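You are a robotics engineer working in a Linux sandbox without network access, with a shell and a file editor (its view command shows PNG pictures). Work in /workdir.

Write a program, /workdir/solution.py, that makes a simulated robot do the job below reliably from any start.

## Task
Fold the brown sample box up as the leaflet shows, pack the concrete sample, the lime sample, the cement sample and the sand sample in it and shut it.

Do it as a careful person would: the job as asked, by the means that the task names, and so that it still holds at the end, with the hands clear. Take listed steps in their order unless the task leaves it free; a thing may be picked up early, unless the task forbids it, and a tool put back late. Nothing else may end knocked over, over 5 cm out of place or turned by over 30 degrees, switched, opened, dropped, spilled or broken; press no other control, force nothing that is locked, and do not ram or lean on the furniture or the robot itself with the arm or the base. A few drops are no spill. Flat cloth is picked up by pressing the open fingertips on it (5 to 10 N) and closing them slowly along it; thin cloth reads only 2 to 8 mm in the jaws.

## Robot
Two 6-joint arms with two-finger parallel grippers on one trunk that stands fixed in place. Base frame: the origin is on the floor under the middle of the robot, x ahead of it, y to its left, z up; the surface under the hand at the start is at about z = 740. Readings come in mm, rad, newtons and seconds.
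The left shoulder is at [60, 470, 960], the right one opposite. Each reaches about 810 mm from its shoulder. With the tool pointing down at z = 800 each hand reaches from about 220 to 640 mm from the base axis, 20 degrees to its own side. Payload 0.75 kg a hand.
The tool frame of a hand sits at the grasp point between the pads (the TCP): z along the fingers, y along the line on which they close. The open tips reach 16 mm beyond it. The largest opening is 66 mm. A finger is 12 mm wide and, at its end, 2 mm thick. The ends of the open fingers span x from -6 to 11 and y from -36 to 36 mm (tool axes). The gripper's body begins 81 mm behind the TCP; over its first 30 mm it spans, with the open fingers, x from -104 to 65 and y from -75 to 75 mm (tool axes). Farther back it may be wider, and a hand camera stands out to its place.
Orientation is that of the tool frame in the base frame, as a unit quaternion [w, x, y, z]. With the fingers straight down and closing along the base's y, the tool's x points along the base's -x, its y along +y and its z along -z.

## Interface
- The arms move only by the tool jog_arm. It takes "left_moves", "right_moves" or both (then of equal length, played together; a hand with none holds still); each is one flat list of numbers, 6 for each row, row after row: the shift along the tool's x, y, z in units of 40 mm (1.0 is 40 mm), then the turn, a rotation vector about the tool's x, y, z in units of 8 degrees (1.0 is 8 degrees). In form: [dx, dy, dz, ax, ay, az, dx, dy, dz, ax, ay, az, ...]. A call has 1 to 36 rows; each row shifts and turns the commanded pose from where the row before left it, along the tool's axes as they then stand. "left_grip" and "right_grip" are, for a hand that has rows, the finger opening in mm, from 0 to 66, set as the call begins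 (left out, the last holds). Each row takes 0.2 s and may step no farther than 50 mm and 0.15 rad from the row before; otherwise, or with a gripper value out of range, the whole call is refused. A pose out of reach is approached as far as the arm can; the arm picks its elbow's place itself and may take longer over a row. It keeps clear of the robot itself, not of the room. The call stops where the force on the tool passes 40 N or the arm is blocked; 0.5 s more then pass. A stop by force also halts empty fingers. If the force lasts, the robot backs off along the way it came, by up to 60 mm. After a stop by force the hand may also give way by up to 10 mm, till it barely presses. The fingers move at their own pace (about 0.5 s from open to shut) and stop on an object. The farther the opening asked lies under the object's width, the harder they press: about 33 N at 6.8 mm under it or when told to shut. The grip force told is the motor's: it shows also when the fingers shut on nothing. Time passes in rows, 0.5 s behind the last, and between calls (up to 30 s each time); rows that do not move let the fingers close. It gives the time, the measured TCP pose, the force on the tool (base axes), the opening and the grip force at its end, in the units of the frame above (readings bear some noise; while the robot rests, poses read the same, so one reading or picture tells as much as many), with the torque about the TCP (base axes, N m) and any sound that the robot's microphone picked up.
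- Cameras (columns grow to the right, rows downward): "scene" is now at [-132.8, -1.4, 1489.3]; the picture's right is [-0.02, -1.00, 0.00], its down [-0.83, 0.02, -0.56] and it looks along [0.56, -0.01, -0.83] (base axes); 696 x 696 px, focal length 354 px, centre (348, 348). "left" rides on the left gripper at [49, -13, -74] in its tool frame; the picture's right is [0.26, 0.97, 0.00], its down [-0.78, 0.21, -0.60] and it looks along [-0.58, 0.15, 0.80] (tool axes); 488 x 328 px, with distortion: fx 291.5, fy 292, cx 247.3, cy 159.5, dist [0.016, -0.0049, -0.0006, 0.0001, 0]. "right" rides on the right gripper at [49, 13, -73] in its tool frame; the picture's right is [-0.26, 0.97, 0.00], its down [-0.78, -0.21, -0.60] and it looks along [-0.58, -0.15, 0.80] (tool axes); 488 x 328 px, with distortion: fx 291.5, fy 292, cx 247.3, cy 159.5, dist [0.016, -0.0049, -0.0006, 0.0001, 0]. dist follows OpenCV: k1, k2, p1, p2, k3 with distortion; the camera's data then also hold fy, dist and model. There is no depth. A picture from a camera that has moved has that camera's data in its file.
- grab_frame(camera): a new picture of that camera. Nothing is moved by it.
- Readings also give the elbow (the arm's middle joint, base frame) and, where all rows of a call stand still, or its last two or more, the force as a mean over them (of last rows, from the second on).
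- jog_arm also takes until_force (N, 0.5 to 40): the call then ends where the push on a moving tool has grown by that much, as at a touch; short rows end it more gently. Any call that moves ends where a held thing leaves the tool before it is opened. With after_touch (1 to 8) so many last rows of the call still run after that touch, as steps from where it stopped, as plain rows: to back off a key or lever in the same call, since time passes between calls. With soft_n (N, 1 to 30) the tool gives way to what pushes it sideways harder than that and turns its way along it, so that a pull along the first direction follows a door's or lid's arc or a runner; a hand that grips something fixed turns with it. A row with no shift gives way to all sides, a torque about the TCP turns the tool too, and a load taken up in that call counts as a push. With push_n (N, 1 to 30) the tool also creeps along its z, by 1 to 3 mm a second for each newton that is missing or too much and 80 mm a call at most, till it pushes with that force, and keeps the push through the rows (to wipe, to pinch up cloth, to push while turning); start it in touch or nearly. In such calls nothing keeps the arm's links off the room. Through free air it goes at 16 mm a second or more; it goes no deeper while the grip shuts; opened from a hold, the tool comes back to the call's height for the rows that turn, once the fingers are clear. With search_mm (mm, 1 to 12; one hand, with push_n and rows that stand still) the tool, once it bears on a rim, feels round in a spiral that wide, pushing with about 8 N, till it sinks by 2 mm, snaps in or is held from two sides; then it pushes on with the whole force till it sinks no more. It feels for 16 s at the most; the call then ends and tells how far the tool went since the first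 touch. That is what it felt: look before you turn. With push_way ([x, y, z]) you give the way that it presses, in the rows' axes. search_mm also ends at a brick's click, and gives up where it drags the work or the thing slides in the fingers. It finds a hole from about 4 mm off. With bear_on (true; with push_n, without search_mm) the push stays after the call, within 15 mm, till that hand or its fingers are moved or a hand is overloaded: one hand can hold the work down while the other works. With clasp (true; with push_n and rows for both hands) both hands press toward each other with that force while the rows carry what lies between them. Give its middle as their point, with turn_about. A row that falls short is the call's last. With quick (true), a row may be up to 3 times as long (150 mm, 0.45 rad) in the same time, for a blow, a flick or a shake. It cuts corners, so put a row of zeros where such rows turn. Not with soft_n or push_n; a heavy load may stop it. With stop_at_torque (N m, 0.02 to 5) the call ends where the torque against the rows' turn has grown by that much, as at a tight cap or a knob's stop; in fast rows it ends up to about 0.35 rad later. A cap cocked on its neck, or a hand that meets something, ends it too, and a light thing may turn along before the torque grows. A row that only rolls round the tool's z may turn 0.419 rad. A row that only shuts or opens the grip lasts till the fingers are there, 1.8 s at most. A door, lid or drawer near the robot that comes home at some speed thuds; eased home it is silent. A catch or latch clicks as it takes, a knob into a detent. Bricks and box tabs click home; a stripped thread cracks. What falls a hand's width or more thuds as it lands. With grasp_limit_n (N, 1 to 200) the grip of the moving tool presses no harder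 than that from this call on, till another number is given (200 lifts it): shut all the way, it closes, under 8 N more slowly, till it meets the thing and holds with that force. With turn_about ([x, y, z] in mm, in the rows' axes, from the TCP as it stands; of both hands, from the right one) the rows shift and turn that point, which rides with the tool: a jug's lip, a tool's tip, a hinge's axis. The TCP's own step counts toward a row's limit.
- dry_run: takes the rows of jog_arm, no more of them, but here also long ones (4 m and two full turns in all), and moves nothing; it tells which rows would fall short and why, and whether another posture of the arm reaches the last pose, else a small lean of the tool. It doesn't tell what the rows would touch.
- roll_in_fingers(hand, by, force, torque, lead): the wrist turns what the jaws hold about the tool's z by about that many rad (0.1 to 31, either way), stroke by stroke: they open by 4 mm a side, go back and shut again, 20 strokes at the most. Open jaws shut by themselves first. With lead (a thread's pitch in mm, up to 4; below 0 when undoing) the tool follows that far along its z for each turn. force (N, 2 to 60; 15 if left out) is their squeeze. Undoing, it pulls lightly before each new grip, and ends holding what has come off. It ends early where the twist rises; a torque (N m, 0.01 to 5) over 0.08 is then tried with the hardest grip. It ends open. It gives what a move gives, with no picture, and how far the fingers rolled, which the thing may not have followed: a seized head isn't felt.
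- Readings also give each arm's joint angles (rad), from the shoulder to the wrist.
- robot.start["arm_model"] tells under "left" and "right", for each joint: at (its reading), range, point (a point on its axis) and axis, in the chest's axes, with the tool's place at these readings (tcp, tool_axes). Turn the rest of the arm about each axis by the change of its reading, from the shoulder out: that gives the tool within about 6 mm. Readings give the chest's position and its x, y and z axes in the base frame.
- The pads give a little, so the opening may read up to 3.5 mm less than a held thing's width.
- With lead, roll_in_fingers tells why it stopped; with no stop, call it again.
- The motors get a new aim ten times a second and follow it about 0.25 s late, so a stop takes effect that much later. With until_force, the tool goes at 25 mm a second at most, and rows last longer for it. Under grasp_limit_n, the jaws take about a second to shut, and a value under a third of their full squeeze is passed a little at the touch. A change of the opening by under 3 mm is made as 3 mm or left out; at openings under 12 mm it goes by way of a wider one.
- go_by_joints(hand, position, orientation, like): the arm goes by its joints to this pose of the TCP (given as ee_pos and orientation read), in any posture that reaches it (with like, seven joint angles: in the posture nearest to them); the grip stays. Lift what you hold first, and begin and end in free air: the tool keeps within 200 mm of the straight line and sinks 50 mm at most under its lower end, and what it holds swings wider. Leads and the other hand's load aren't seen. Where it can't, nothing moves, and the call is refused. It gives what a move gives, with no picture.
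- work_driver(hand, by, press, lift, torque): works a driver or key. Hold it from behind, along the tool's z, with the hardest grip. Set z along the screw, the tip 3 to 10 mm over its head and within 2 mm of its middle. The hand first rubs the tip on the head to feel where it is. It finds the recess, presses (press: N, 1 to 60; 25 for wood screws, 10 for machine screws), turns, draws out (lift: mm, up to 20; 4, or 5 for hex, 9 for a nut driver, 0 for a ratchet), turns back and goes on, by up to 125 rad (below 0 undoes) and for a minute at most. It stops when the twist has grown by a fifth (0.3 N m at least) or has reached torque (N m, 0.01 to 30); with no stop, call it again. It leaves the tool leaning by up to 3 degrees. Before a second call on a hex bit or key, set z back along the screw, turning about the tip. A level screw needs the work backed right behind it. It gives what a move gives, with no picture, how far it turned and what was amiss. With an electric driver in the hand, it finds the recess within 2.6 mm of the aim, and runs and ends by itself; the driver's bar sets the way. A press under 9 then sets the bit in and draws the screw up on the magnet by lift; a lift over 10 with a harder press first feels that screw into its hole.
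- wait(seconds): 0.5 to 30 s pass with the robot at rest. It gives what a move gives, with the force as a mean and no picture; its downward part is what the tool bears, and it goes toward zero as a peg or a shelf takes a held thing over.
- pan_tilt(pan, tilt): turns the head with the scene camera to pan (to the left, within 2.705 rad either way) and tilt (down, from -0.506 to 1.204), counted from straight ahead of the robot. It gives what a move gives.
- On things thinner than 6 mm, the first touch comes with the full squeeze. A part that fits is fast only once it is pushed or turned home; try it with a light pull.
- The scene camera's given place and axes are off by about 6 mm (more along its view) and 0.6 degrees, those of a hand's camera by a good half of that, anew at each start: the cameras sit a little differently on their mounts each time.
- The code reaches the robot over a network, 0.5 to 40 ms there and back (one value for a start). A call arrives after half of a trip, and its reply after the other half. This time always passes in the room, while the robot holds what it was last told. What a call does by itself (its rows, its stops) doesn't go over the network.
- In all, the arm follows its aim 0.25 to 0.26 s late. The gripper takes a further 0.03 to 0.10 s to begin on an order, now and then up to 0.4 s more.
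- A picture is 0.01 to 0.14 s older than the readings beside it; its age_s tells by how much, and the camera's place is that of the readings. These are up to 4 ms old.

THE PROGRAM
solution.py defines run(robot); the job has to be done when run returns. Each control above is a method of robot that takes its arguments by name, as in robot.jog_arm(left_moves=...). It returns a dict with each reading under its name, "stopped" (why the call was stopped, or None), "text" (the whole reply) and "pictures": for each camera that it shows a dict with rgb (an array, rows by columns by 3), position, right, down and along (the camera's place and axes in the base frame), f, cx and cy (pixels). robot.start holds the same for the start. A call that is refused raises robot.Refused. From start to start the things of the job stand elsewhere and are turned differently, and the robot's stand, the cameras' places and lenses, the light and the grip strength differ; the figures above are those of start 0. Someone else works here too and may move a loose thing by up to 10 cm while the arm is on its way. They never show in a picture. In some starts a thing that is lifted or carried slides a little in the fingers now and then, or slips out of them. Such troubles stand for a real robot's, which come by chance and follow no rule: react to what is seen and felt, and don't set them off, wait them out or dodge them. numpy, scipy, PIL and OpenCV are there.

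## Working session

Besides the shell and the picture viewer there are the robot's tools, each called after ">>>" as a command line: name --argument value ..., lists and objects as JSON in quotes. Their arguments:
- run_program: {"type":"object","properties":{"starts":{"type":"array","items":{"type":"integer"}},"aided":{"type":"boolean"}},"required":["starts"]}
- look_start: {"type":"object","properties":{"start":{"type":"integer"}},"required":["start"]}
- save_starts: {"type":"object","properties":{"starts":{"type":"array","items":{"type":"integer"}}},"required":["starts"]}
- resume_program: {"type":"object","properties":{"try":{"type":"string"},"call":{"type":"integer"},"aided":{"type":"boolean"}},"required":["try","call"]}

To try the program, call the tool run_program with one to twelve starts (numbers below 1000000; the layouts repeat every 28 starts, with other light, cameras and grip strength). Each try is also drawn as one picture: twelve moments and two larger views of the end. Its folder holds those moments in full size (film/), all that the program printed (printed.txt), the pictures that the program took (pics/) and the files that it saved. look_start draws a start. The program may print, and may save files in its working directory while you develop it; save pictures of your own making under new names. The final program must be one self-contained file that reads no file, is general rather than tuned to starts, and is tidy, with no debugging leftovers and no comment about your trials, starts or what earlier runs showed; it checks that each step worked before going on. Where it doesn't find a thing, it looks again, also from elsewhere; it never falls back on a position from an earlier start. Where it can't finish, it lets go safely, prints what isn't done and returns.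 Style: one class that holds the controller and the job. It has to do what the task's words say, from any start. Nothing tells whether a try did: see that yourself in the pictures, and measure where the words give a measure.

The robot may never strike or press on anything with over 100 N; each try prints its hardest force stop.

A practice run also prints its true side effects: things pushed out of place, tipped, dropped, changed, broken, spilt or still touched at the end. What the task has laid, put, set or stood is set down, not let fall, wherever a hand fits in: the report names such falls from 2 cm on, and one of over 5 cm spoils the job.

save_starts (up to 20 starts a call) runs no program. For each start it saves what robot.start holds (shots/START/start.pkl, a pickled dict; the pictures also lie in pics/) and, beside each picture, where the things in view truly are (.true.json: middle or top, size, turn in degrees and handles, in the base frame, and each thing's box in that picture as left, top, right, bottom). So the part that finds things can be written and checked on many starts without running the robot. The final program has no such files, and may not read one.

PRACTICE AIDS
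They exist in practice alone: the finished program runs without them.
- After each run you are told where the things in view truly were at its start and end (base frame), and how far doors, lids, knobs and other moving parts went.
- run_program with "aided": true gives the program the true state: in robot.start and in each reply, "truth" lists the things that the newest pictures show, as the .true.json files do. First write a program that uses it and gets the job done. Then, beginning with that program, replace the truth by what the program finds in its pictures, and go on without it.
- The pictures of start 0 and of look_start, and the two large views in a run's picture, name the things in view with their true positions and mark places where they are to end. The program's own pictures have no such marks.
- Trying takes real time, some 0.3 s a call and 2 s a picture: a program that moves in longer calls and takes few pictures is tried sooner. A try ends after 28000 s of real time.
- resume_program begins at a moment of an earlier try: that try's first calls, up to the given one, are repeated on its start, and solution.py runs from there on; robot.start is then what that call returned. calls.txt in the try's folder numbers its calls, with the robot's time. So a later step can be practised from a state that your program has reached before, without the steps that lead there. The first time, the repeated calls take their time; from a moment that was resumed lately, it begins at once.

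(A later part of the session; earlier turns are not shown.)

```bash
cd /workdir && ls && cat lib0.py && cat lib1.py
```

```text
fit0.py
job.py
last.sh
lg.sh
lib0.py
lib1.py
lib2.py
mk.py
mont.py
pics
runs
shots
solution.py
start0
tmp
import numpy as np, time, json, pickle
from scipy.spatial.transform import Rotation as Rot
np.set_printoptions(precision=2,suppress=True,linewidth=150)
def Rq(q): return Rot.from_quat([q[1],q[2],q[3],q[0]]).as_matrix()
def unit(v): v=np.array(v,float); return v/np.linalg.norm(v)
def frame(z,y):
    z=unit(z); y=np.array(y,float); y=unit(y-z*(y@z)); return np.column_stack([np.cross(y,z),y,z])
def Rx(a): c,s=np.cos(a),np.sin(a); return np.array([[1,0,0],[0,c,-s],[0,s,c]])
def Ry(a): c,s=np.cos(a),np.sin(a); return np.array([[c,0,s],[0,1,0],[-s,0,c]])
def Rz(a): c,s=np.cos(a),np.sin(a); return np.array([[c,-s,0],[s,c,0],[0,0,1]])
SH={'left':np.array([60,470,960.]),'right':np.array([60,-470,960.])}
LO=np.array([-3.054,-1.815,0.035,-3.054,-1.833,-3.054]);HI=np.array([3.054,1.222,3.107,3.054,2.199,3.054])
def fk(h,q):
    R=Rz(q[0])@Ry(q[1]); e=SH[h]+R@[59.55,0,300]; R=R@Ry(q[2]); w=e+R@[0,0,300]
    R=R@Rz(q[3])@Ry(q[4])@Rz(q[5]); return w+R[:,2]*199.8,R,e,w
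def q6(h,a):
    s=-1 if h=='left' else 1
    return np.array([s*a[0],a[1],a[3],s*a[4],a[5],s*a[6]])
def ik(h,p,R):
    w=np.array(p)-199.8*R[:,2]-SH[h]; q0=np.arctan2(w[1],w[0]); r=np.hypot(w[0],w[1]); d=np.linalg.norm(w)
    a=np.hypot(59.55,300);b=300;o=np.arctan2(59.55,300)
    c=(d*d-a*a-b*b)/(2*a*b)
    if abs(c)>1: return None
    g=np.arccos(c); q2=g+o; q1=np.arctan2(r,w[2])-np.arctan2(b*np.sin(g),a+b*np.cos(g))-o
    M=(Rz(q0)@Ry(q1+q2)).T@R
    q4=np.arccos(np.clip(M[2,2],-1,1)); q3=np.arctan2(M[1,2],M[0,2]); q5=np.arctan2(M[2,1],-M[2,0])
    return np.array([q0,q1,q2,q3,q4,q5])
def ok(h,p,R):
    q=ik(h,p,R); return q is not None and (q>LO).all() and (q<HI).all()
CAMP={'left':np.array([49,-13,-74.]),'right':np.array([49,13,-73.])}
CAMR={'left':np.array([[0.26,0.97,0],[-0.78,0.21,-0.6],[-0.58,0.15,0.8]]).T,'right':np.array([[-0.26,0.97,0],[-0.78,-0.21,-0.6],[-0.58,-0.15,0.8]]).T}
def campose(h,target,look,dist,y):
    C=Rot.from_matrix(CAMR[h]).as_matrix()
    z=unit(look); x=np.array(y,float); x=unit(x-z*(x@z)); W=np.column_stack([x,np.cross(z,x),z])
    R=W@C.T; return np.array(target)-z*dist-R@CAMP[h],R
class B:
    def __init__(s,robot):
        s.r=robot; s.last=robot.start
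        s.cmd={h:(np.array(s.last[h+'_ee_pos'],float),Rq(s.last[h+'_orientation'])) for h in('left','right')}
    def pose(s,h): return np.array(s.last[h+'_ee_pos'],float),Rq(s.last[h+'_orientation'])
    def go(s,step=30,**kw):
        tg={h:kw.pop(h) for h in('left','right') if h in kw}
        n=1
        for h,(p,R) in tg.items():
            if not ok(h,p,R): print('UNREACH',h,p,ik(h,p,R)); return
            p0,R0=s.cmd[h]
            n=max(n,int(np.ceil(np.linalg.norm(p-p0)/step)),int(np.ceil(Rot.from_matrix(R0.T@R).magnitude()/0.12)))
        for h,(p,R) in tg.items():
            p0,R0=s.cmd[h]; rv=Rot.from_matrix(R0.T@R).as_rotvec()/n; d=(np.array(p)-p0)/n
            rows=[];Rc=R0
            for i in range(n):
                rows+=list(Rc.T@d/40)+list(np.degrees(rv)/8); Rc=Rc@Rot.from_rotvec(rv).as_matrix()
            kw[h+'_moves']=[float(x) for x in rows]; s.cmd[h]=(np.array(p,float),R)
        s.last=s.r.jog_arm(**kw)
        for h in tg:
            p,R=s.pose(h); print(h,'cmd',s.cmd[h][0].round(1),'err',(p-s.cmd[h][0]).round(1),np.degrees(Rot.from_matrix(R@s.cmd[h][1].T).as_rotvec()).round(1),s.last[h+'_contact_force'],s.last['stopped'],s.last['text'].split('clock')[0])
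        return s.last
def short(n): return n.replace('brown sample box','').strip()
class X(B):
    """experiment helper in the box frame"""
    def __init__(s,robot):
        super().__init__(robot); s.T={}; s.upd(robot.start); s.w={h:66 for h in SH}; s.log=[]
        s.setbox()
    def upd(s,r):
        s.seen={short(t['name']):t for t in r.get('truth',[])}; s.T.update(s.seen)
    def setbox(s):
        t=s.T['']; s.o=np.array([t['centre'][0],t['centre'][1],740.]); s.Rb=Rz(np.radians(t['yaw']))
    def P(s,u,v,z): return s.o+s.Rb@np.array([u,v,z],float)
    def tool(s,tip,z,y,off=(2.5,0,16)):
        R=s.Rb@frame(z,y); return s.P(*tip)-R@np.array(off,float),R
    def angles(s):
        t=s.T['']
        return f"box{t['centre']} {t['yaw']} t{t['tilt']} "+' '.join(f"{''.join(w[0] for w in n.split())}={t['now']:.0f}" for n,t in s.seen.items() if 'now' in t and abs(t['now'])>0.4)
    def path(s,step=30,turn=0.12,tag='',**kw):
        tg={h:kw.pop(h) for h in('left','right') if h in kw}
        tg={h:(v if isinstance(v,list) else [v]) for h,v in tg.items()}
        m=max(len(v) for v in tg.values()); rows={h:[] for h in tg}
        for k in range(m):
            n=1
            for h,v in tg.items():
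                p,R=v[min(k,len(v)-1)]
                if not ok(h,p,R): print('UNREACH',h,p,ik(h,p,R))
                p0,R0=s.cmd[h]
                n=max(n,int(np.ceil(np.linalg.norm(p-p0)/step-1e-6)),int(np.ceil(Rot.from_matrix(R0.T@R).magnitude()/turn)))
            for h,v in tg.items():
                p,R=v[min(k,len(v)-1)]
                p0,R0=s.cmd[h]; rv=Rot.from_matrix(R0.T@R).as_rotvec()/n; d=(np.array(p)-p0)/n; Rc=R0
                for i in range(n):
                    rows[h].append(list(Rc.T@d/40)+list(np.degrees(rv)/8)); Rc=Rc@Rot.from_rotvec(rv).as_matrix()
                s.cmd[h]=(np.array(p,float),R)
        N=len(next(iter(rows.values())))
        for i in range(0,N,36):
            s.last=s.r.jog_arm(**{h+'_moves':[float(x) for r in rows[h][i:i+36] for x in r] for h in rows},**kw)
        s.upd(s.last); s.show(tg,tag)
        if s.last['stopped']: log(s.last['stopped']); raise Exception('stopped')
        return s.last
    def show(s,hs,tag=''):
        o=f"[{s.last['clock']:.0f}] {tag} "
        for h in hs:
            p,R=s.pose(h); o+=f"{h[0]} err{(s.Rb.T@(p-s.cmd[h][0])).round(1)} r{np.degrees(s.Rb.T@Rot.from_matrix(R@s.cmd[h][1].T).as_rotvec()).round(1)} F{(s.Rb.T@s.last[h+'_contact_force']).round(0)} w{s.last[h+'_width']} "
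        ex=[l for l in s.last['text'].split('\n') if not l.startswith(('left','right','clock','chest','head','truth'))]
        print(o,s.angles(),s.last['stopped'] or '',*ex)
    def pic(s,c):
        r=s.r.grab_frame(camera=c); s.upd(r); print('pic',c,s.angles()); s.log.append((c,s.last,r)); return r
    def save(s): pickle.dump(s.log,open('log.pkl','wb'))
def tilt(a,az):
    "tool z for a hand whose top leans by a degrees toward azimuth az"
    a,az=np.radians([a,az]); return [-np.sin(a)*np.cos(az),-np.sin(a)*np.sin(az),-np.cos(a)]
def jac(h,q):
    p,R,e,w=fk(h,q); R0=Rz(q[0]);R2=R0@Ry(q[1]+q[2]);R3=R2@Rz(q[3])
    ax=[np.array([0,0,1.]),R0[:,1],R0[:,1],R2[:,2],R3[:,1],R[:,2]];pt=[SH[h],SH[h],e,w,w,w]
    return np.array([np.r_[np.cross(a,p-o)/1000,a] for a,o in zip(ax,pt)]).T
KP=np.array([43,265,227,10.4,37,10.4])
DEAD=np.array([1.5,11.5,8,4,5,4])*1e-3
BIAS=np.array([0,-2,0,0,-1.5,0])*1e-3
LOG=[]
def log(*a):
    LOG.append(' '.join(str(x) for x in a)); open('log.txt','w').write('\n'.join(LOG)+'\n')
class C(X):
    def __init__(s,robot):
        super().__init__(robot)
        s.des={h:s.cmd[h]+(np.zeros(3),np.zeros(3)) for h in SH}; s.play={h:np.zeros(6) for h in SH}; s.q={h:ik(h,*s.cmd[h]) for h in SH}
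        s.trim={h:np.zeros(6) for h in SH}; s.data=[]; s.dp={h:np.zeros(3) for h in SH}
        try:
            st=pickle.loads(STATE)
            for k in st: setattr(s,k,st[k])
        except NameError: pass
    def wp(s,tip,z,y,off=(2.5,0,16),F=(0,0,0)):
        R=s.Rb@frame(z,y); return s.P(*tip),R,np.array(off,float),s.Rb@np.array(F,float)
    def aim(s,h,w):
        p,R,off,F=w; q=ik(h,p+s.dp[h]-R@off,R)
        if q is None: raise Exception(f'unreach {h} {p}')
        if (q<LO).any() or (q>HI).any(): log('LIMIT',h,q)
        s.play[h]=np.clip(s.play[h]+(q-s.q[h])/(DEAD*.25),-1,1); s.q[h]=q
        tau=jac(h,q).T@np.r_[F,np.cross(R@off/1000,F)]
        return fk(h,q+tau/KP+DEAD*s.play[h]+BIAS+s.trim[h])[:2]
    def mv(s,step=30,turn=0.1,tag='',n=1,df=3,**kw):
        tg={h:kw.pop(h) for h in('left','right') if h in kw}
        tg={h:(v if isinstance(v,list) else [v]) for h,v in tg.items()}
        m=max(len(v) for v in tg.values()); cm={h:[] for h in tg}
        for k in range(m):
            N=n; seg={}
            for h,v in tg.items():
                p,R,off,F=v[min(k,len(v)-1)]; p0,R0,off0,F0=s.des[h]; p0=p0+R0@(off-off0)
                rv=Rot.from_matrix(R0.T@R).as_rotvec(); seg[h]=(p0,p,R0,rv,off,F0,F); s.des[h]=(p,R,off,F)
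                N=max(N,int(np.ceil(np.linalg.norm(p-p0)/step-1e-6)),int(np.ceil(np.linalg.norm(rv)/turn)),int(np.ceil(np.linalg.norm(F-F0)/df)))
            for h,(p0,p,R0,rv,off,F0,F) in seg.items():
                for t in np.arange(1,N+1)/N: cm[h].append(s.aim(h,(p0+(p-p0)*t,R0@Rot.from_rotvec(rv*t).as_matrix(),off,F0+(F-F0)*t)))
        show=s.show; s.show=lambda *a:None
        s.path(step=49,turn=.148,**cm,**kw); s.show=show; s.show(tg,tag)
        s.data.append((tag,dict(s.cmd),dict(s.des),{k:v for k,v in s.last.items() if k not in('pictures','text')}))
    def tip(s,h):
        p,R=s.pose(h); return s.Rb.T@(p+R@s.des[h][2]-s.o-s.dp[h])
    def show(s,hs,tag=''):
        o=f"[{s.last['clock']:.0f}] {tag} "
        for h in hs:
            p,R=s.pose(h); o+=f"{h[0]} at{s.tip(h).round(1)} e{(s.tip(h)-s.Rb.T@(s.des[h][0]-s.o)).round(1)} r{np.degrees(s.Rb.T@Rot.from_matrix(R@s.des[h][1].T).as_rotvec()).round(0)} F{(s.Rb.T@s.last[h+'_contact_force']).round(0)} w{s.last[h+'_width']} "
        ex=[l for l in s.last['text'].split('\n') if not l.startswith(('left','right','clock','chest','head','truth'))]
        log(o.replace('  ',' ').replace('  ',' ').replace('[ ','['),s.angles(),s.last['stopped'] or '',*ex)
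    def pic(s,c):
        r=s.r.grab_frame(camera=c); s.upd(r); log('pic',c,s.angles()); s.log.append((c,s.last,r)); return r
    def save(s): pickle.dump(s.log,open('log.pkl','wb')); pickle.dump(s.data,open('data.pkl','wb'))
```

```bash
cd /workdir && cat lib2.py && cat job.py && cat mk.py && cat lg.sh && cat last.sh
```

```text
UP=np.array([0,0,1.]);U=np.array([1.,0,0]);V=np.array([0,1.,0])
def rot(ax,deg): return Rot.from_rotvec(unit(ax)*np.radians(deg)).as_matrix()
def lean(t,b,n=None,a=0):
    R=rot(np.cross(UP,t),b)@frame(-UP,np.cross(-UP,t))
    return rot(np.cross(UP,n),a)@R if a else R
def cs(a): return np.cos(np.radians(a)),np.sin(np.radians(a))
class D(C):
    def __init__(s,robot):
        s.calls=0; s.stage=0; s.states={}; s.holder=None
        class Cnt:
            def __getattr__(_,k):
                f=getattr(robot,k)
                if not callable(f): return f
                def g(**kw): s.calls+=1; return f(**kw)
                return g
        super().__init__(robot); s.r=Cnt(); s.upd(robot.start)
        s.F,s.L=('right','left') if s.Rb[1,1]>0 else ('left','right')
    def mark(s):
        s.states[s.calls]=pickle.dumps({k:getattr(s,k) for k in('cmd','des','play','q','trim','dp','calls','stage','o','Rb','T','holder')})
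        pickle.dump(s.states,open('states.pkl','wb')); log(f'=== stage {s.stage} begins after call {s.calls}')
    def go(s,stages):
        try:
            for i,f in enumerate(stages):
                if i<s.stage: continue
                s.stage=i; s.mark(); f()
            s.stage=len(stages); s.mark()
        finally: s.save()
    def W(s,tip,R,off=(2.5,0,16),F=(0,0,0)): return s.P(*tip),s.Rb@R,np.array(off,float),s.Rb@np.array(F,float)
    def sh(s,h): return s.Rb.T@(SH[h]-s.o)
    def reach(s,h,w): return np.linalg.norm(w[0]-w[1]@(w[2]+[0,0,199.8])-SH[h])
    def wait(s,t):
        while t>0: s.last=s.r.wait(seconds=min(t,30)); s.upd(s.last); t-=30; s.show([h for h in SH],'wait')
    def rise(s,h,z=110):
        p,R,off,F=s.des[h]; return (np.array([p[0],p[1],max(p[2],740+z)]),R,off,np.zeros(3))
    def park(s,h):
        g=1 if h=='left' else -1
        return (np.array([330,g*330,960.]),frame(-UP,V),np.zeros(3),np.zeros(3))
    def hold(s,h,u,v,b=35,f=18,t=None):
        if s.holder:
            o=s.holder[0]; s.release()
            if o!=h: s.mv(**{o:s.park(o)},step=45)
        tip=np.array([u,v,3.])
        if t is None: t=V*np.sign(s.sh(h)[1])
        while s.reach(h,s.W(tip,lean(t,b)))>565 and b<48: b+=2
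        R=lean(t,b); H=lambda z,f=0:s.W(tip+UP*z,R,(8,0,16),-UP*f); s.holder=(h,tip,R,f)
        s.mv(**{h:[s.rise(h),H(100),H(25)],h+'_grip':0},step=40,tag=f'hold b{b}'); s.mv(**{h:[H(1),H(0,f)]},step=8,tag='press')
    def release(s):
        h,tip,R,f=s.holder; s.holder=None
        s.mv(**{h:[s.W(tip+UP*1,R,(8,0,16)),s.W(tip+UP*100,R,(8,0,16))]},tag='release')
    def holdF(s,F):
        h,tip,R,f=s.holder; return {h:s.W(tip,R,(8,0,16),-UP*f+F)}
    def fold(s,h,name,c,n,w,top,dwell,k,a=12,fend=0,r=None,bmin=0,push=5):
        c=np.array([*c,0.]); t=np.cross(UP,n); t=t*np.sign(t@(s.sh(h)-c)); b=bmin; r=r or w-13
        def T(d,z,fn=0,fz=0):
            R=lean(t,b,n,a); return s.W(c+n*d+UP*z,R,(2.5+5.5*min(1,b/10),33*np.sign(R[:,1]@n),16),n*fn+UP*fz)
        while max(s.reach(h,T(w+10,0)),s.reach(h,T(-r,10)))>585 and b<46: b+=2
        s.mv(**{h:[s.rise(h),T(w+9,110),T(w+9,15)],h+'_grip':66},step=40,tag=f'fold b{b}')
        s.mv(**{h:[T(w+8,-1),T(w+8,-1,0,-4)]},step=8,tag='table')
        s.mv(**{h:T(w,-1,-push,-4)},**s.holdF(n*push/2),step=2,tag='edge')
        L=[T(w,-1,-push,0)]
        for g in (5,10,15,20,25,30,35,40):
            co,si=cs(g); L.append(T(w*co,w*si-1,-push*co-2*si,-push*si+2*co))
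        s.mv(**{h:L},step=2,tag='lift')
        def A(g,f):
            co,si=cs(g); return T(r*co+2*si,r*si-2*co+1.5,-si*f,co*f)
        M=lambda g:k*np.radians(.45*g+7)/r*1000
        s.mv(**{h:[T(w+5,w*.45),T(w+5,0),T(w-3,0,-1)]},**s.holdF(0*n),step=6,tag='under')
        s.mv(**{h:[A(g,M(g)*.7) for g in (15,30,45,60)]},step=5,tag='mid')
        s.mv(**{h:[A(g,M(g)*.7) for g in np.arange(75,top-5,15)]+[A(top,M(top)*.8+fend)]},step=6,tag='over')
        assert s.T[name]['now']>top-25
        s.wait(dwell)
        s.mv(**{h:[A(g,0) for g in np.arange(top-15,74,-15)]+[T(w*.6+8,r),T(w*.6+8,100)]},step=12,tag='free')
    def ear(s,h,su,sv,dwell,width=15,z=12,bmin=22):
        n=U*su; e=V*sv; c=np.array([91.5*su,68.2*sv,0]); t=e; b=bmin
        def T(d,l,z,w,a=0):
            R=lean(t,b,n,a); return s.W(c+n*d+e*l+UP*z,R,(2.5,w/2*np.sign(R[:,1]@n),16))
        while max(s.reach(h,T(22,44,z,66,8)),s.reach(h,T(-25,-30,z,-66)),s.reach(h,T(4,-30,z,15)))>585: b+=2
        s.mv(**{h:[s.rise(h),T(24,44,100,66,8),T(24,44,z,66,8)],h+'_grip':66},step=30,tag=f'ear b{b}')
        arc=lambda g,r,w,a=0:T(-r*cs(g)[1]+2*cs(g)[0],r*cs(g)[0]+7*cs(g)[1],z,w,a)
        s.mv(**{h:[arc(g,43,66,8) for g in (0,20,40,60,80)]},step=8,tag='ear80')
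        s.mv(**{h:[T(-42,64,z,66,4),T(-20,64,z,-66)]},step=20,tag='swap')
        s.mv(**{h:[arc(g,41,-66) for g in (40,60,80,100,120,135)]},step=8,tag='ear135')
        s.mv(**{h:T(-width+3,-27,z,-width),h+'_grip':width},step=12,tag='pinch')
        s.wait(dwell)
        s.mv(**{h:T(-30,-24,z,-56),h+'_grip':56},step=12,tag='open')
        s.mv(**{h:[T(-38,12,z,-56),T(-38,20,100,-56)]},step=20,tag='up')
    def front(s,h):
        n=-V; t=-U*np.sign(s.Rb[0,0])
        def T(v,z,w,a,fv=0,fz=0):
            R=lean(t,0,n,a); return s.W((0,v,z),R,(2.5,w/2*np.sign(R[:,1]@n),16),V*fv+UP*fz)
        e=-162.7; push=7
        s.mv(**{h:[s.rise(h),T(e-9,110,66,15),T(e-9,15,66,15)],h+'_grip':66},step=40,tag='front')
        s.mv(**{h:[T(e-8,-2,66,15),T(e-8,-2,66,15,0,-3)]},step=8,tag='table')
        s.mv(**{h:[T(e,-2,66,15,3,-3),T(e,-2,66,15,push,-3)]},**s.holdF(n*push/2),step=4,tag='edge')
        L=[]
        for g in (1,4,7,10,13,16,19,22):
            d=sum(l*np.array(cs(g*k)) for l,k in((43,1),(6.7,2),(41.4,3))); co,si=cs(2*g); p=push-g*.06
            L.append(T(-71.6-d[0],d[1]-1,66,15,p*co+.7*si,-p*si+.7*co))
        s.mv(**{h:L},step=12,tag='lift',df=9)
        s.mv(**{h:[T(e+10,55,66,15),T(e-5,30,66,15),T(e-5,0,66,15),T(e+3,0,66,15,1)]},**s.holdF(0*n),step=6,tag='under')
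        assert sum(s.T[k]['now'] for k in('front wall','wall top','inner wall'))>8
        A=lambda g,r,f:T(-71.6-r*cs(g)[0],r*cs(g)[1],40,20,f*cs(g)[1],f*cs(g)[0])
        s.mv(**{h:[A(10,82,.5),A(25,77,.7),A(40,75,1)],h+'_grip':40},step=6,tag='a40')
        s.mv(**{h:[A(55,73,1),A(70,72,1)]},step=6,tag='a70')
        s.mv(**{h:[A(85,71,1),A(100,70,1)]},step=6,tag='a100')
        s.mv(**{h:[A(110,68,1.5),A(120,60,2)]},step=6,tag='a120')
        s.mv(**{h:[A(105,72,0),A(80,74,0),A(60,78,0),T(-125,64,-34,20)],h+'_grip':34},step=12,tag='swap')
        s.mv(**{h:[T(-105,64,-34,20),T(-85,69,-34,20,1),T(-65,70,-34,15,1)]},step=6,tag='push')
        s.mv(**{h:[T(-50,64,-34,10,1,-1),T(-44,52,-34,5,0,-2)]},step=6,tag='over')
        s.mv(**{h:[T(-44,40,-34,3,0,-3)]},step=4,tag='down')
        s.mv(**{h:[T(-45,28,-34,3,0,-3)]},step=4,tag='down')
        s.mv(**{h:[T(-48,16,-34,0,0,-3)]},step=4,tag='down')
        s.mv(**{h:[T(-68.2,14,0,0,0,-1)],h+'_grip':22},step=4,tag='sq')
        s.mv(**{h:[T(-68.2,14,0,0,0,-1)],h+'_grip':0},n=4,tag='sq')
        s.wait(2)
        s.mv(**{h:[T(-68.2,14,0,0)],h+'_grip':40},n=3,tag='open')
        s.mv(**{h:[T(-68.2,100,0,0)]},tag='up')
    def aim(s,h,w):
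        s.at=getattr(s,'at',{}); s.at[h]=(w[0]-w[1]@w[2],w[1])
        return super().aim(h,w)
    def mv(s,**kw):
        w={h:kw.get(h+'_grip',s.last[h+'_width']) for h in SH}; P={h:(s.des[h][0]-s.des[h][1]@s.des[h][2],s.des[h][1]) for h in SH}
        tg={h:(kw[h] if isinstance(kw[h],list) else [kw[h]]) for h in SH if h in kw}; best=(999,999,999)
        for k in range(max(len(v) for v in tg.values())):
            Q=dict(P)
            for h,v in tg.items(): p,R,off,_=v[min(k,len(v)-1)]; Q[h]=(p-R@off,R)
            for t in (.25,.5,.75,1):
                M={h:(P[h][0]+(Q[h][0]-P[h][0])*t,P[h][1]@Rot.from_rotvec(Rot.from_matrix(P[h][1].T@Q[h][1]).as_rotvec()*t).as_matrix()) for h in SH}
                pts={h:M[h][0]+cloud(h,w[h])@M[h][1].T for h in SH}; A=np.vstack([pts[h][:NBODY] for h in tg])
                best=np.minimum(best,(cKDTree(pts['left']).query(pts['right'])[0].min(),A[:,2].min()-740,np.hypot(np.maximum(A[:,0]-175,0),np.maximum(A[:,2]-833,0)).min()))
            P=Q
        if min(best)<25: kw['tag']=kw.get('tag','')+f' CLEAR{best.round(0)}'
        super().mv(**kw)
from scipy.spatial import cKDTree
def boxpts(lo,hi,d=12):
    G=np.stack(np.meshgrid(*[np.linspace(a,b,int(np.ceil((b-a)/d))+1) for a,b in zip(lo,hi)],indexing='ij'),-1).reshape(-1,3)
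    return G[((G==lo)|(G==hi)).any(1)]
def body(h):
    g=-13 if h=='left' else 13
    return np.vstack([boxpts(*b) for b in [((-22,-75,-111),(28,75,-81)),((-25,-32,-200),(25,32,-111)),((28,g-18,-111),(66,g+18,-68)),((-108,-23,-140),(-25,23,-92))]])
BODY={h:body(h) for h in SH}; NBODY=len(BODY['left'])
def cloud(h,w):
    d=np.arange(0,98,8.); e=np.minimum(d,73)*.34
    return np.vstack([BODY[h]]+[np.c_[2.5+sx*(5.5+e),sy*(w/2+(2+e)*k),16-d] for sx in(-1,0,1) for sy in(-1,1) for k in(0,1)])
def run(robot):
    b=D(robot); F,L=b.F,b.L
    def s6():
        b.hold(L,0,55,b=44,f=18); b.setbox()
        b.front(F)
    b.go([0,0,0,0,0,0,s6])
import sys,pickle
src=''.join(open(f).read() for f in('lib0.py','lib1.py','lib2.py'))
if len(sys.argv)>2:
    S=pickle.load(open(f'runs/{sys.argv[1]}/states.pkl','rb')); src+=f'STATE={S[int(sys.argv[2])]!r}\n'
open('solution.py','w').write(src+open('job.py').read())
#!/bin/bash
cd /workdir; cat ${D:-$(ls -d runs/* | tail -1)}/log.txt | sed 's/\.0\b//g; s/w66\.[0-9]//g; s/ t0 / /; s/\. / /g; s/\.\]/]/g; s/-0\([] ]\)/0\1/g; s/, 741//; s/  */ /g' | tail -n ${1:-100}
#!/bin/bash
# montage of last run's pictures
cd /workdir; d=${D:-$(ls -d runs/* | tail -1)}
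python3 - "$d" "$@" <<'P'
import sys,glob,json,numpy as np
from PIL import Image,ImageDraw
d=sys.argv[1]; fs=[f for f in sorted(glob.glob(d+'/pics/*.png'),key=lambda f:int(f.split('/')[-1].split('_')[0])) if '/000_' not in f]
if len(sys.argv)>2: fs=eval('fs['+sys.argv[2]+']')
ims=[]
for f in fs:
    im=Image.open(f).convert('RGB')
    if 'scene' in f:
        c=json.load(open(f[:-3]+'json')); P=np.array([400,0,770])-c['position']; z=P@c['along']
        u=c['cx']+c['f']*(P@c['right'])/z; v=c['cy']+c['f']*(P@c['down'])/z; k=c['f']/354*122
        im=im.crop((int(u-k),int(v-k*.672),int(u+k),int(v+k*.672))).resize((488,328),Image.BICUBIC)
    ImageDraw.Draw(im).text((3,3),f.split('/')[-1],fill=(255,0,0)); ims.append(im)
n=min(len(ims),4 if len(ims)>9 else 3)
W=Image.new('RGB',(488*n,328*((len(ims)+n-1)//n)))
for i,im in enumerate(ims): W.paste(im,(488*(i%n),328*(i//n)))
W.save('tmp/m.png'); print(d,len(fs))
P
```

```bash
cd /workdir && for r in 017 018 019 020; do echo == $r; D=runs/${r}_start0 ./lg.sh 20; done; ls runs/020_start0 runs/020_start0/film; ls start0 start0/pics pics
```

```text
== 017
[298] table r at[-2.2 -170.9 -1 ] e[-2.2 -0.2 1 ] r[0 1 -1] F[-6 -9 18] box[388, -69] -7 lbe=92 rbe=94 lfe=86 rfe=93 ls=84 rs=78 
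[299] edge CLEAR[136 23 130] l at[-4.4 53.8 2 ] e[-4.4 -1.2 -1 ] r[3 -4 -4] F[-2 2 24] w0 r at[-0.8 -160.1 -0.8] e[-0.8 2.6 1.2] r[1 1 -2] F[-3 -8 3] box[387, -67] -7 fw=0 lbe=92 rbe=94 rfe=93 lfe=86 ls=84 rs=78 
[304] lift r at[-6.5 -136.8 43 ] e[-6.5 13.5 1.3] r[1 0 0] F[1 -1 -4] box[387, -66] -7 lbe=92 wt=0 iw=1 rbe=94 lfe=86 rfe=93 ls=84 rs=78 
[307] under CLEAR[122 23 130] l at[-4.5 54.8 2 ] e[-4.5 -0.2 -1 ] r[3 -4 -5] F[0 -1 25] w0 r at[0 -158.5 -0.8] e[0 1.2 -0.8] r[0 1 0] F[-4 -6 3] box[387, -66] -7 lbe=92 rbe=94 rfe=93 lfe=86 ls=84 rs=78 
[310] a40 r at[-0.4 -125.2 47.5] e[-0.4 3.8 -0.7] r[0 0 0] F[0 0 -4] w40 box[391, -63] -6 lbe=92 wt=1 iw=1 fw=0 rbe=94 lfe=86 rfe=93 ls=84 rs=78 
[312] a70 r at[-1.4 -91.8 68.3] e[-1.4 4.4 0.6] r[0 0 0] F[-4 -5 1] w40 box[391, -63] -6 lbe=92 rbe=94 fw=0 wt=1 lfe=86 rfe=93 iw=1 ls=84 rs=78 
[314] a100 r at[-2.4 -55.4 68.6] e[-2.4 4 -0.3] r[0 0 0] F[-5 -4 2] w40 box[391, -63] -6 lbe=92 rbe=94 lfe=86 rfe=93 fw=0 ls=84 wt=1 rs=78 
[316] a120 r at[-3.5 -35.3 51.5] e[-3.5 6.3 -0.5] r[1 0 0] F[-2 -4 3] w40 box[391, -63] -6 lbe=92 rbe=94 rfe=93 lfe=86 fw=0 ls=84 rs=78 wt=1 
[319] swap r at[-1.5 -122.1 62.9] e[-1.5 2.9 -1.1] r[0 0 0] F[4 4 -4] w33.9 box[391, -63] -6 lbe=92 iw=1 rbe=94 wt=1 fw=0 ls=84 rs=78 lfe=86 rfe=93 
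[322] push r at[-1.6 -60.4 70.3] e[-1.6 4.6 0.3] r[1 0 0] F[-4 -4 1] w33.9 box[391, -63] -6 lbe=92 rbe=94 fw=0 wt=1 lfe=86 rfe=93 iw=1 ls=84 rs=78 
[323] over r at[0 -45 48.8] e[0 -1 -3.2] r[-1 0 0] F[-4 -5 1] w33.9 box[391, -63] -6 lbe=92 fw=0 rbe=94 lfe=86 wt=1 rfe=93 iw=1 ls=84 rs=78 
[324] down r at[-0.1 -45.2 35 ] e[-0.1 -1.2 -5 ] r[-1 0 0] F[-5 -6 0] w33.9 box[391, -63] -6 fw=0 lbe=92 wt=1 lfe=86 rfe=93 rbe=94 iw=1 ls=84 rs=78 
[326] down r at[-1.3 -47 22.6] e[-1.3 -2 -5.4] r[-1 0 0] F[0 1 2] w33.9 box[391, -63] -6 fw=0 wt=1 lfe=86 lbe=92 rfe=93 rbe=94 iw=1 ls=84 rs=78 
[327] down r at[0.3 -48.9 11.4] e[0.3 -0.9 -4.6] r[-1 1 0] F[-4 -6 2] w33.9 box[391, -63] -6 fw=0 wt=1 lfe=86 lbe=92 rfe=93 iw=1 rbe=94 ls=84 rs=78 
[328] sq r at[-0.9 -67.9 8 ] e[-0.9 0.3 -6 ] r[-1 0 0] F[3 4 -2] w22 box[391, -63] -6 wt=1 lfe=86 lbe=92 iw=1 rfe=93 rbe=94 ls=84 rs=78 
[330] sq r at[-1.1 -68.1 8 ] e[-1.1 0.1 -6 ] r[-1 0 0] F[3 5 -2] w0 box[391, -63] -6 wt=1 lfe=86 lbe=92 iw=1 rfe=93 rbe=94 ls=84 rs=78 
[332] wait l at[-1.6 58.4 1.9] e[-1.6 3.4 -1.1] r[3 -4 -5] F[-1 -2 27] w0 r at[-1.2 -68.3 8 ] e[-1.2 -0.1 -6 ] r[-1 0 0] F[3 4 -1] w0 box[391, -63] -6 wt=1 lfe=86 lbe=92 iw=1 rfe=93 rbe=94 ls=84 rs=78 
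[334] open r at[-1.1 -68.6 8.2] e[-1.1 -0.4 -5.8] r[-1 0 0] F[1 1 -2] w40 box[391, -63] -6 wt=1 lfe=86 lbe=92 iw=1 rfe=93 rbe=94 ls=84 rs=78 
[335] up r at[-0.8 -67 96.9] e[-0.8 1.2 -3.1] r[0 0 0] F[1 1 -4] w40 box[391, -63] -6 lbe=92 rbe=94 ls=84 lfe=86 rfe=93 rs=78 wt=1 
=== stage 7 begins after call 91
== 018
=== stage 6 begins after call 67
[285] release r at[0.5 -48.6 100.9] e[0.5 1.4 -2.1] r[0 0 0] F[1 0 -4] w0 box[388, -69, 742] -7 rbe=94 rfe=93 lfe=86 rs=78 ls=84 
[289] r at[-30.5 -263.4 220.8] e[0 1.2 0.8] r[1 0 0] F[1 2 -4] w0 box[388, -69, 742] -7 rbe=94 rs=78 lbe=92 rfe=93 ls=84 
[291] hold b44 l at[-2.4 54.6 27.9] e[-2.4 -0.4 -0.1] r[0 0 0] F[-5 4 3] w0 box[388, -69, 742] -7 lbe=92 rbe=94 ls=84 rs=78 lfe=86 rfe=93 
[293] press CLEAR[264 23 149] l at[-1.7 54.3 2 ] e[-1.7 -0.7 -1 ] r[2 -4 -4] F[-1 -3 27] w0 box[388, -69] -7 lbe=92 rbe=94 ls=84 rs=78 lfe=86 rfe=93 
[296] front r at[-0.3 -170.7 14 ] e[-0.3 1 -1 ] r[0 0 0] F[2 1 2] box[388, -69] -7 lbe=92 rbe=94 rfe=93 lfe=86 ls=84 rs=78 
[298] table r at[-2 -170.7 -0.7] e[-2 0 1.3] r[0 1 -1] F[-6 -9 16] box[388, -69] -7 lbe=92 rbe=94 lfe=86 rfe=93 ls=84 rs=78 
[299] edge CLEAR[136 23 130] l at[-3.1 54.3 1.9] e[-3.1 -0.7 -1.1] r[3 -4 -4] F[-3 -1 23] w0 r at[0.2 -162.1 -0.9] e[0.2 0.6 1.1] r[0 1 -2] F[-5 -13 11] box[388, -68] -7 fw=0 lbe=92 rbe=94 rfe=93 lfe=86 ls=84 rs=78 
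[300] edge CLEAR[136 23 131] l at[-3.5 55 1.9] e[-3.5 0 -1.1] r[3 -4 -5] F[0 3 24] w0 r at[0.3 -159.4 -1 ] e[0.3 3.3 1 ] r[1 1 -1] F[-3 -18 11] box[388, -67] -7 lbe=92 rbe=94 rfe=93 lfe=86 ls=84 rs=78 
[300] edge r at[0.6 -158.8 -0.9] e[0.6 3.9 1.1] r[1 1 -2] F[-4 -20 10] box[388, -67] -7 lbe=92 rbe=94 rfe=93 lfe=86 ls=84 rs=78 
[301] lift r at[0.3 -158.6 1.3] e[0.3 3.7 -2.5] r[1 1 -1] F[2 -14 -6] box[388, -67] -7 fw=2 lbe=92 rbe=94 rfe=93 lfe=86 ls=84 rs=78 
[302] lift r at[0.3 -158.2 5.7] e[0.3 3.5 -2.8] r[1 1 -2] F[1 -13 -6] box[388, -66] -7 iw=2 wt=2 fw=3 lbe=92 rbe=94 rfe=93 lfe=86 ls=84 rs=78 
[303] lift r at[0.4 -157.4 13.4] e[0.4 3.2 -1.4] r[1 1 -1] F[0 -7 -5] box[388, -66] -7 iw=4 wt=4 fw=6 lbe=92 rbe=94 rfe=93 lfe=86 ls=84 rs=78 
[304] lift r at[0.7 -155 23.3] e[0.7 3.1 -0.8] r[1 0 -1] F[1 -7 -5] box[388, -66] -7 iw=6 wt=7 fw=9 lbe=92 rbe=94 rfe=93 lfe=86 ls=84 rs=78 
[306] lift r at[-4.8 -138.7 42.1] e[-4.8 11.6 0.4] r[1 1 -1] F[0 1 -5] box[388, -66] -7 lbe=92 fw=1 rbe=94 lfe=86 rfe=93 ls=84 rs=78 
== 019
=== stage 6 begins after call 67
[285] release r at[-0.3 -48.7 100.5] e[-0.3 1.3 -2.5] r[0 0 0] F[1 0 -4] w0 box[388, -69, 742] -7 rbe=94 rfe=93 lfe=86 rs=78 ls=84 
[289] r at[-30.4 -263.3 220.6] e[0.1 1.3 0.6] r[0 0 0] F[1 2 -4] w0 box[388, -69, 742] -7 rbe=94 rs=78 lbe=92 rfe=93 ls=84 
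[291] hold b44 l at[-2.4 54.6 27.9] e[-2.4 -0.4 -0.1] r[0 0 0] F[-5 4 3] w0 box[388, -69, 742] -7 lbe=92 rbe=94 ls=84 rs=78 lfe=86 rfe=93 
[293] press CLEAR[264 23 149] l at[-1.7 54.3 2 ] e[-1.7 -0.7 -1 ] r[2 -4 -4] F[-1 -3 27] w0 box[388, -69] -7 lbe=92 rbe=94 ls=84 rs=78 lfe=86 rfe=93 
[296] front r at[-0.4 -170.3 14.2] e[-0.4 1.4 -0.8] r[0 0 0] F[2 1 2] box[388, -69] -7 lbe=92 rbe=94 rfe=93 lfe=86 ls=84 rs=78 
[297] table r at[-2.2 -170.8 -0.7] e[-2.2 -0.1 1.3] r[0 1 -1] F[-5 -8 16] box[388, -69] -7 lbe=92 rbe=94 lfe=86 rfe=93 ls=84 rs=78 
[299] edge CLEAR[136 23 130] l at[-3 55.8 1.8] e[-3 0.8 -1.2] r[3 -4 -4] F[-3 4 26] w0 r at[0 -158.2 -1 ] e[0 4.5 1 ] r[1 1 -2] F[-2 -16 13] box[388, -66] -7 lbe=92 rbe=94 rfe=93 lfe=86 ls=84 rs=78 
[301] lift r at[0.3 -152 28.6] e[0.3 -5.9 -4.5] r[0 1 -1] F[-1 -9 -4] box[388, -66] -7 iw=10 wt=11 fw=10 lbe=92 rbe=94 rfe=93 lfe=86 ls=84 rs=78 
[304] under CLEAR[119 23 130] l at[-3 56.2 1.8] e[-3 1.2 -1.2] r[3 -4 -5] F[-3 -1 26] w0 r at[-0.8 -158.3 -0.3] e[-0.8 1.4 -0.3] r[0 0 0] F[-5 -6 2] box[388, -66] -7 lbe=92 rbe=94 rfe=93 lfe=86 ls=84 rs=78 
== 020
=== stage 6 begins after call 67
[285] release r at[-0.3 -48.7 100.5] e[-0.3 1.3 -2.5] r[0 0 0] F[1 0 -4] w0 box[388, -69, 742] -7 rbe=94 rfe=93 lfe=86 rs=78 ls=84 
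[289] r at[-30.9 -263.3 221.1] e[-0.3 1.4 1.1] r[0 0 0] F[1 2 -4] w0 box[388, -69, 742] -7 rbe=94 rs=78 lbe=92 rfe=93 ls=84 
[291] hold b44 l at[-3.2 53.7 27.9] e[-3.2 -1.3 -0.1] r[0 0 0] F[-5 4 3] w0 box[388, -69, 742] -7 lbe=92 rbe=94 ls=84 rs=78 lfe=86 rfe=93 
[293] press CLEAR[264 23 149] l at[-2.6 53.8 1.9] e[-2.6 -1.2 -1.1] r[2 -4 -4] F[0 -4 27] w0 box[388, -69] -7 lbe=92 rbe=94 ls=84 rs=78 lfe=86 rfe=93 
[296] front r at[0.1 -170.6 13.8] e[0.1 1.1 -1.2] r[0 0 0] F[1 1 2] box[388, -69] -7 lbe=92 rbe=94 rfe=93 lfe=86 ls=84 rs=78 
[297] table r at[-1.5 -170.6 -1.2] e[-1.5 0.1 0.8] r[0 1 -1] F[-6 -9 20] box[388, -69] -7 lbe=92 rbe=94 rfe=93 lfe=86 ls=84 rs=78 
[299] edge CLEAR[136 23 130] l at[-4 53.9 1.9] e[-4 -1.1 -1.1] r[3 -4 -4] F[-2 5 25] w0 r at[-0.4 -159.4 -0.9] e[-0.4 3.3 1.1] r[1 1 -2] F[-3 -17 11] box[388, -67] -7 lbe=92 rbe=94 rfe=93 lfe=86 ls=84 rs=78 
[301] lift r at[-10.7 -117.2 56.5] e[-10.7 15.9 -1.1] r[2 1 0] F[0 -1 -5] box[388, -66] -7 lbe=92 rbe=94 wt=6 lfe=86 iw=-2 rfe=93 ls=84 rs=78 
[305] under CLEAR[107 23 130] l at[-3.9 55 2 ] e[-3.9 0 -1 ] r[3 -4 -5] F[-1 -2 26] w0 r at[-0.2 -157.9 0.2] e[-0.2 1.8 0.2] r[0 0 0] F[-3 -5 3] box[388, -66] -7 iw=-2 wt=6 lbe=92 rbe=94 rfe=93 lfe=86 ls=84 rs=78 
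runs/020_start0:
calls.txt
data.pkl
film
film.png
log.pkl
log.txt
printed.txt
solution.py
states.pkl

runs/020_start0/film:
00_281s.png
01_281s.png
02_281s.png
03_297s.png
04_297s.png
05_297s.png
06_297s.png
07_297s.png
08_297s.png
09_305s.png
10_305s.png
11_305s.png
pics:

start0:
pics

start0/pics:
000_left.json
000_left.png
000_right.json
000_right.png
000_scene.json
000_scene.png
```

View /workdir/start0/pics/000_scene.png

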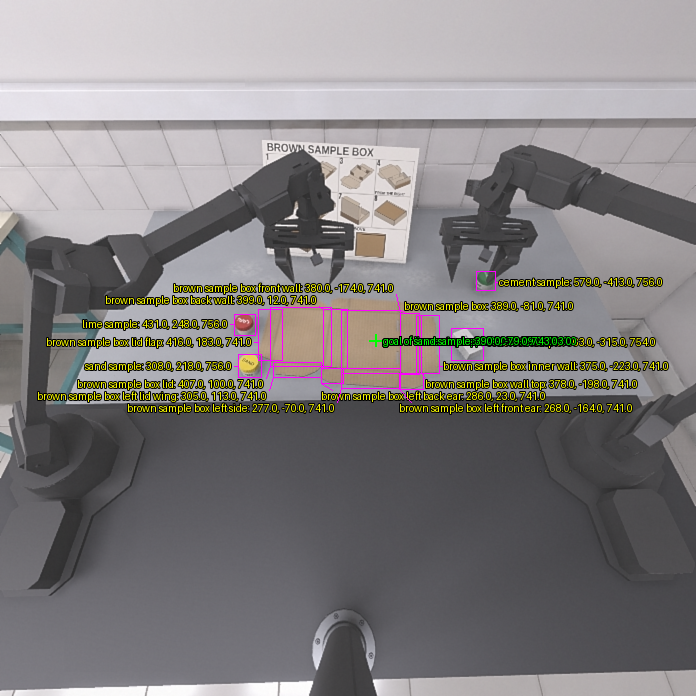

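```bash
cd /workdir && python3 - <<'E'
import pickle,numpy as np
for r in ('018','019','020'):
    D=pickle.load(open(f'runs/{r}_start0/data.pkl','rb'))
    for tag,cmd,des,last in D[-6:]:
        T={t['name'].replace('brown sample box ',''):t for t in last['truth']}
        print(r,tag,last['clock'],last['right_ee_pos'],[T[k].get('now') for k in('front wall','wall top','inner wall') if k in T], T['inner wall']['centre'] if 'inner wall' in T else '')
print(T['inner wall']); print(T['brown sample box'])
E
```

```text
018 edge 300.4 [376.1, -200.2, 763.6] [0.4, 0.1, 0.1] [372.0, -208.0, 742.0]
018 lift 301.4 [375.8, -199.9, 765.8] [1.9, 0.1, 0.1] [372.0, -208.0, 744.0]
018 lift 302.3 [376.0, -199.6, 770.2] [3.0, 2.0, 1.5] [372.0, -208.0, 747.0]
018 lift 303.2 [376.0, -198.7, 777.8] [5.7, 4.3, 3.6] [372.0, -207.0, 752.0]
018 lift 304.3 [376.4, -196.3, 787.7] [9.2, 7.4, 6.5] [372.0, -205.0, 759.0]
018 lift 306.1 [372.7, -179.6, 806.8] [0.7, -0.4, -0.3] [372.0, -208.0, 742.0]
019 press CLEAR[264.  23. 149.] 293.4 [330.3, -329.0, 962.2] [0.4] 
019 front 296.1 [372.8, -211.0, 778.4] [0.4, 0.0, 0.0] [371.0, -210.0, 742.0]
019 table 297.4 [371.4, -211.1, 763.2] [0.4, 0.0, 0.0] [371.0, -210.0, 742.0]
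019 edge CLEAR[136.  23. 130.] 298.8 [375.7, -199.5, 763.4] [0.2, 0.3, 0.2] [371.0, -208.0, 742.0]
019 lift 300.7 [376.6, -192.7, 792.3] [9.6, 10.8, 9.8] [372.0, -204.0, 762.0]
019 under CLEAR[119.  23. 130.] 303.5 [373.9, -198.9, 763.7] [0.3, 0.1, 0.3] [372.0, -208.0, 742.0]
020 press CLEAR[264.  23. 149.] 293.3 [330.3, -328.7, 962.1] [0.4] 
020 front 296.0 [373.1, -211.2, 777.9] [0.4, 0.0, 0.0] [371.0, -210.0, 742.0]
020 table 297.3 [372.1, -211.1, 762.9] [0.4, 0.0, 0.0] [371.0, -210.0, 742.0]
020 edge CLEAR[136.  23. 130.] 298.7 [375.1, -200.5, 763.4] [0.4, 0.1, 0.1] [371.0, -209.0, 742.0]
020 lift 300.8 [369.5, -157.7, 821.3] [0.2, 6.0, -1.6] [371.0, -208.0, 744.0]
020 under CLEAR[107.  23. 130.] 304.7 [374.7, -198.5, 764.1] [-0.1, 6.0, -1.6] [371.0, -208.0, 744.0]
{'name': 'brown sample box inner wall', 'centre': [371.0, -208.0, 744.0], 'handles': [[369.0, -221.0, 745.0]], 'moves': 'turns', 'axis': [-0.99, 0.12, 0.0], 'pivot': [373.0, -187.0, 742.0], 'now': -1.6, 'shut_open': [90.0, 0.0]}
{'name': 'brown sample box', 'centre': [388.0, -66.0, 741.0], 'size': [183.0, 143.0, 3.0], 'yaw': -7.0, 'tilt': 0, 'foot_top_z': [740.0, 743.0]}
```

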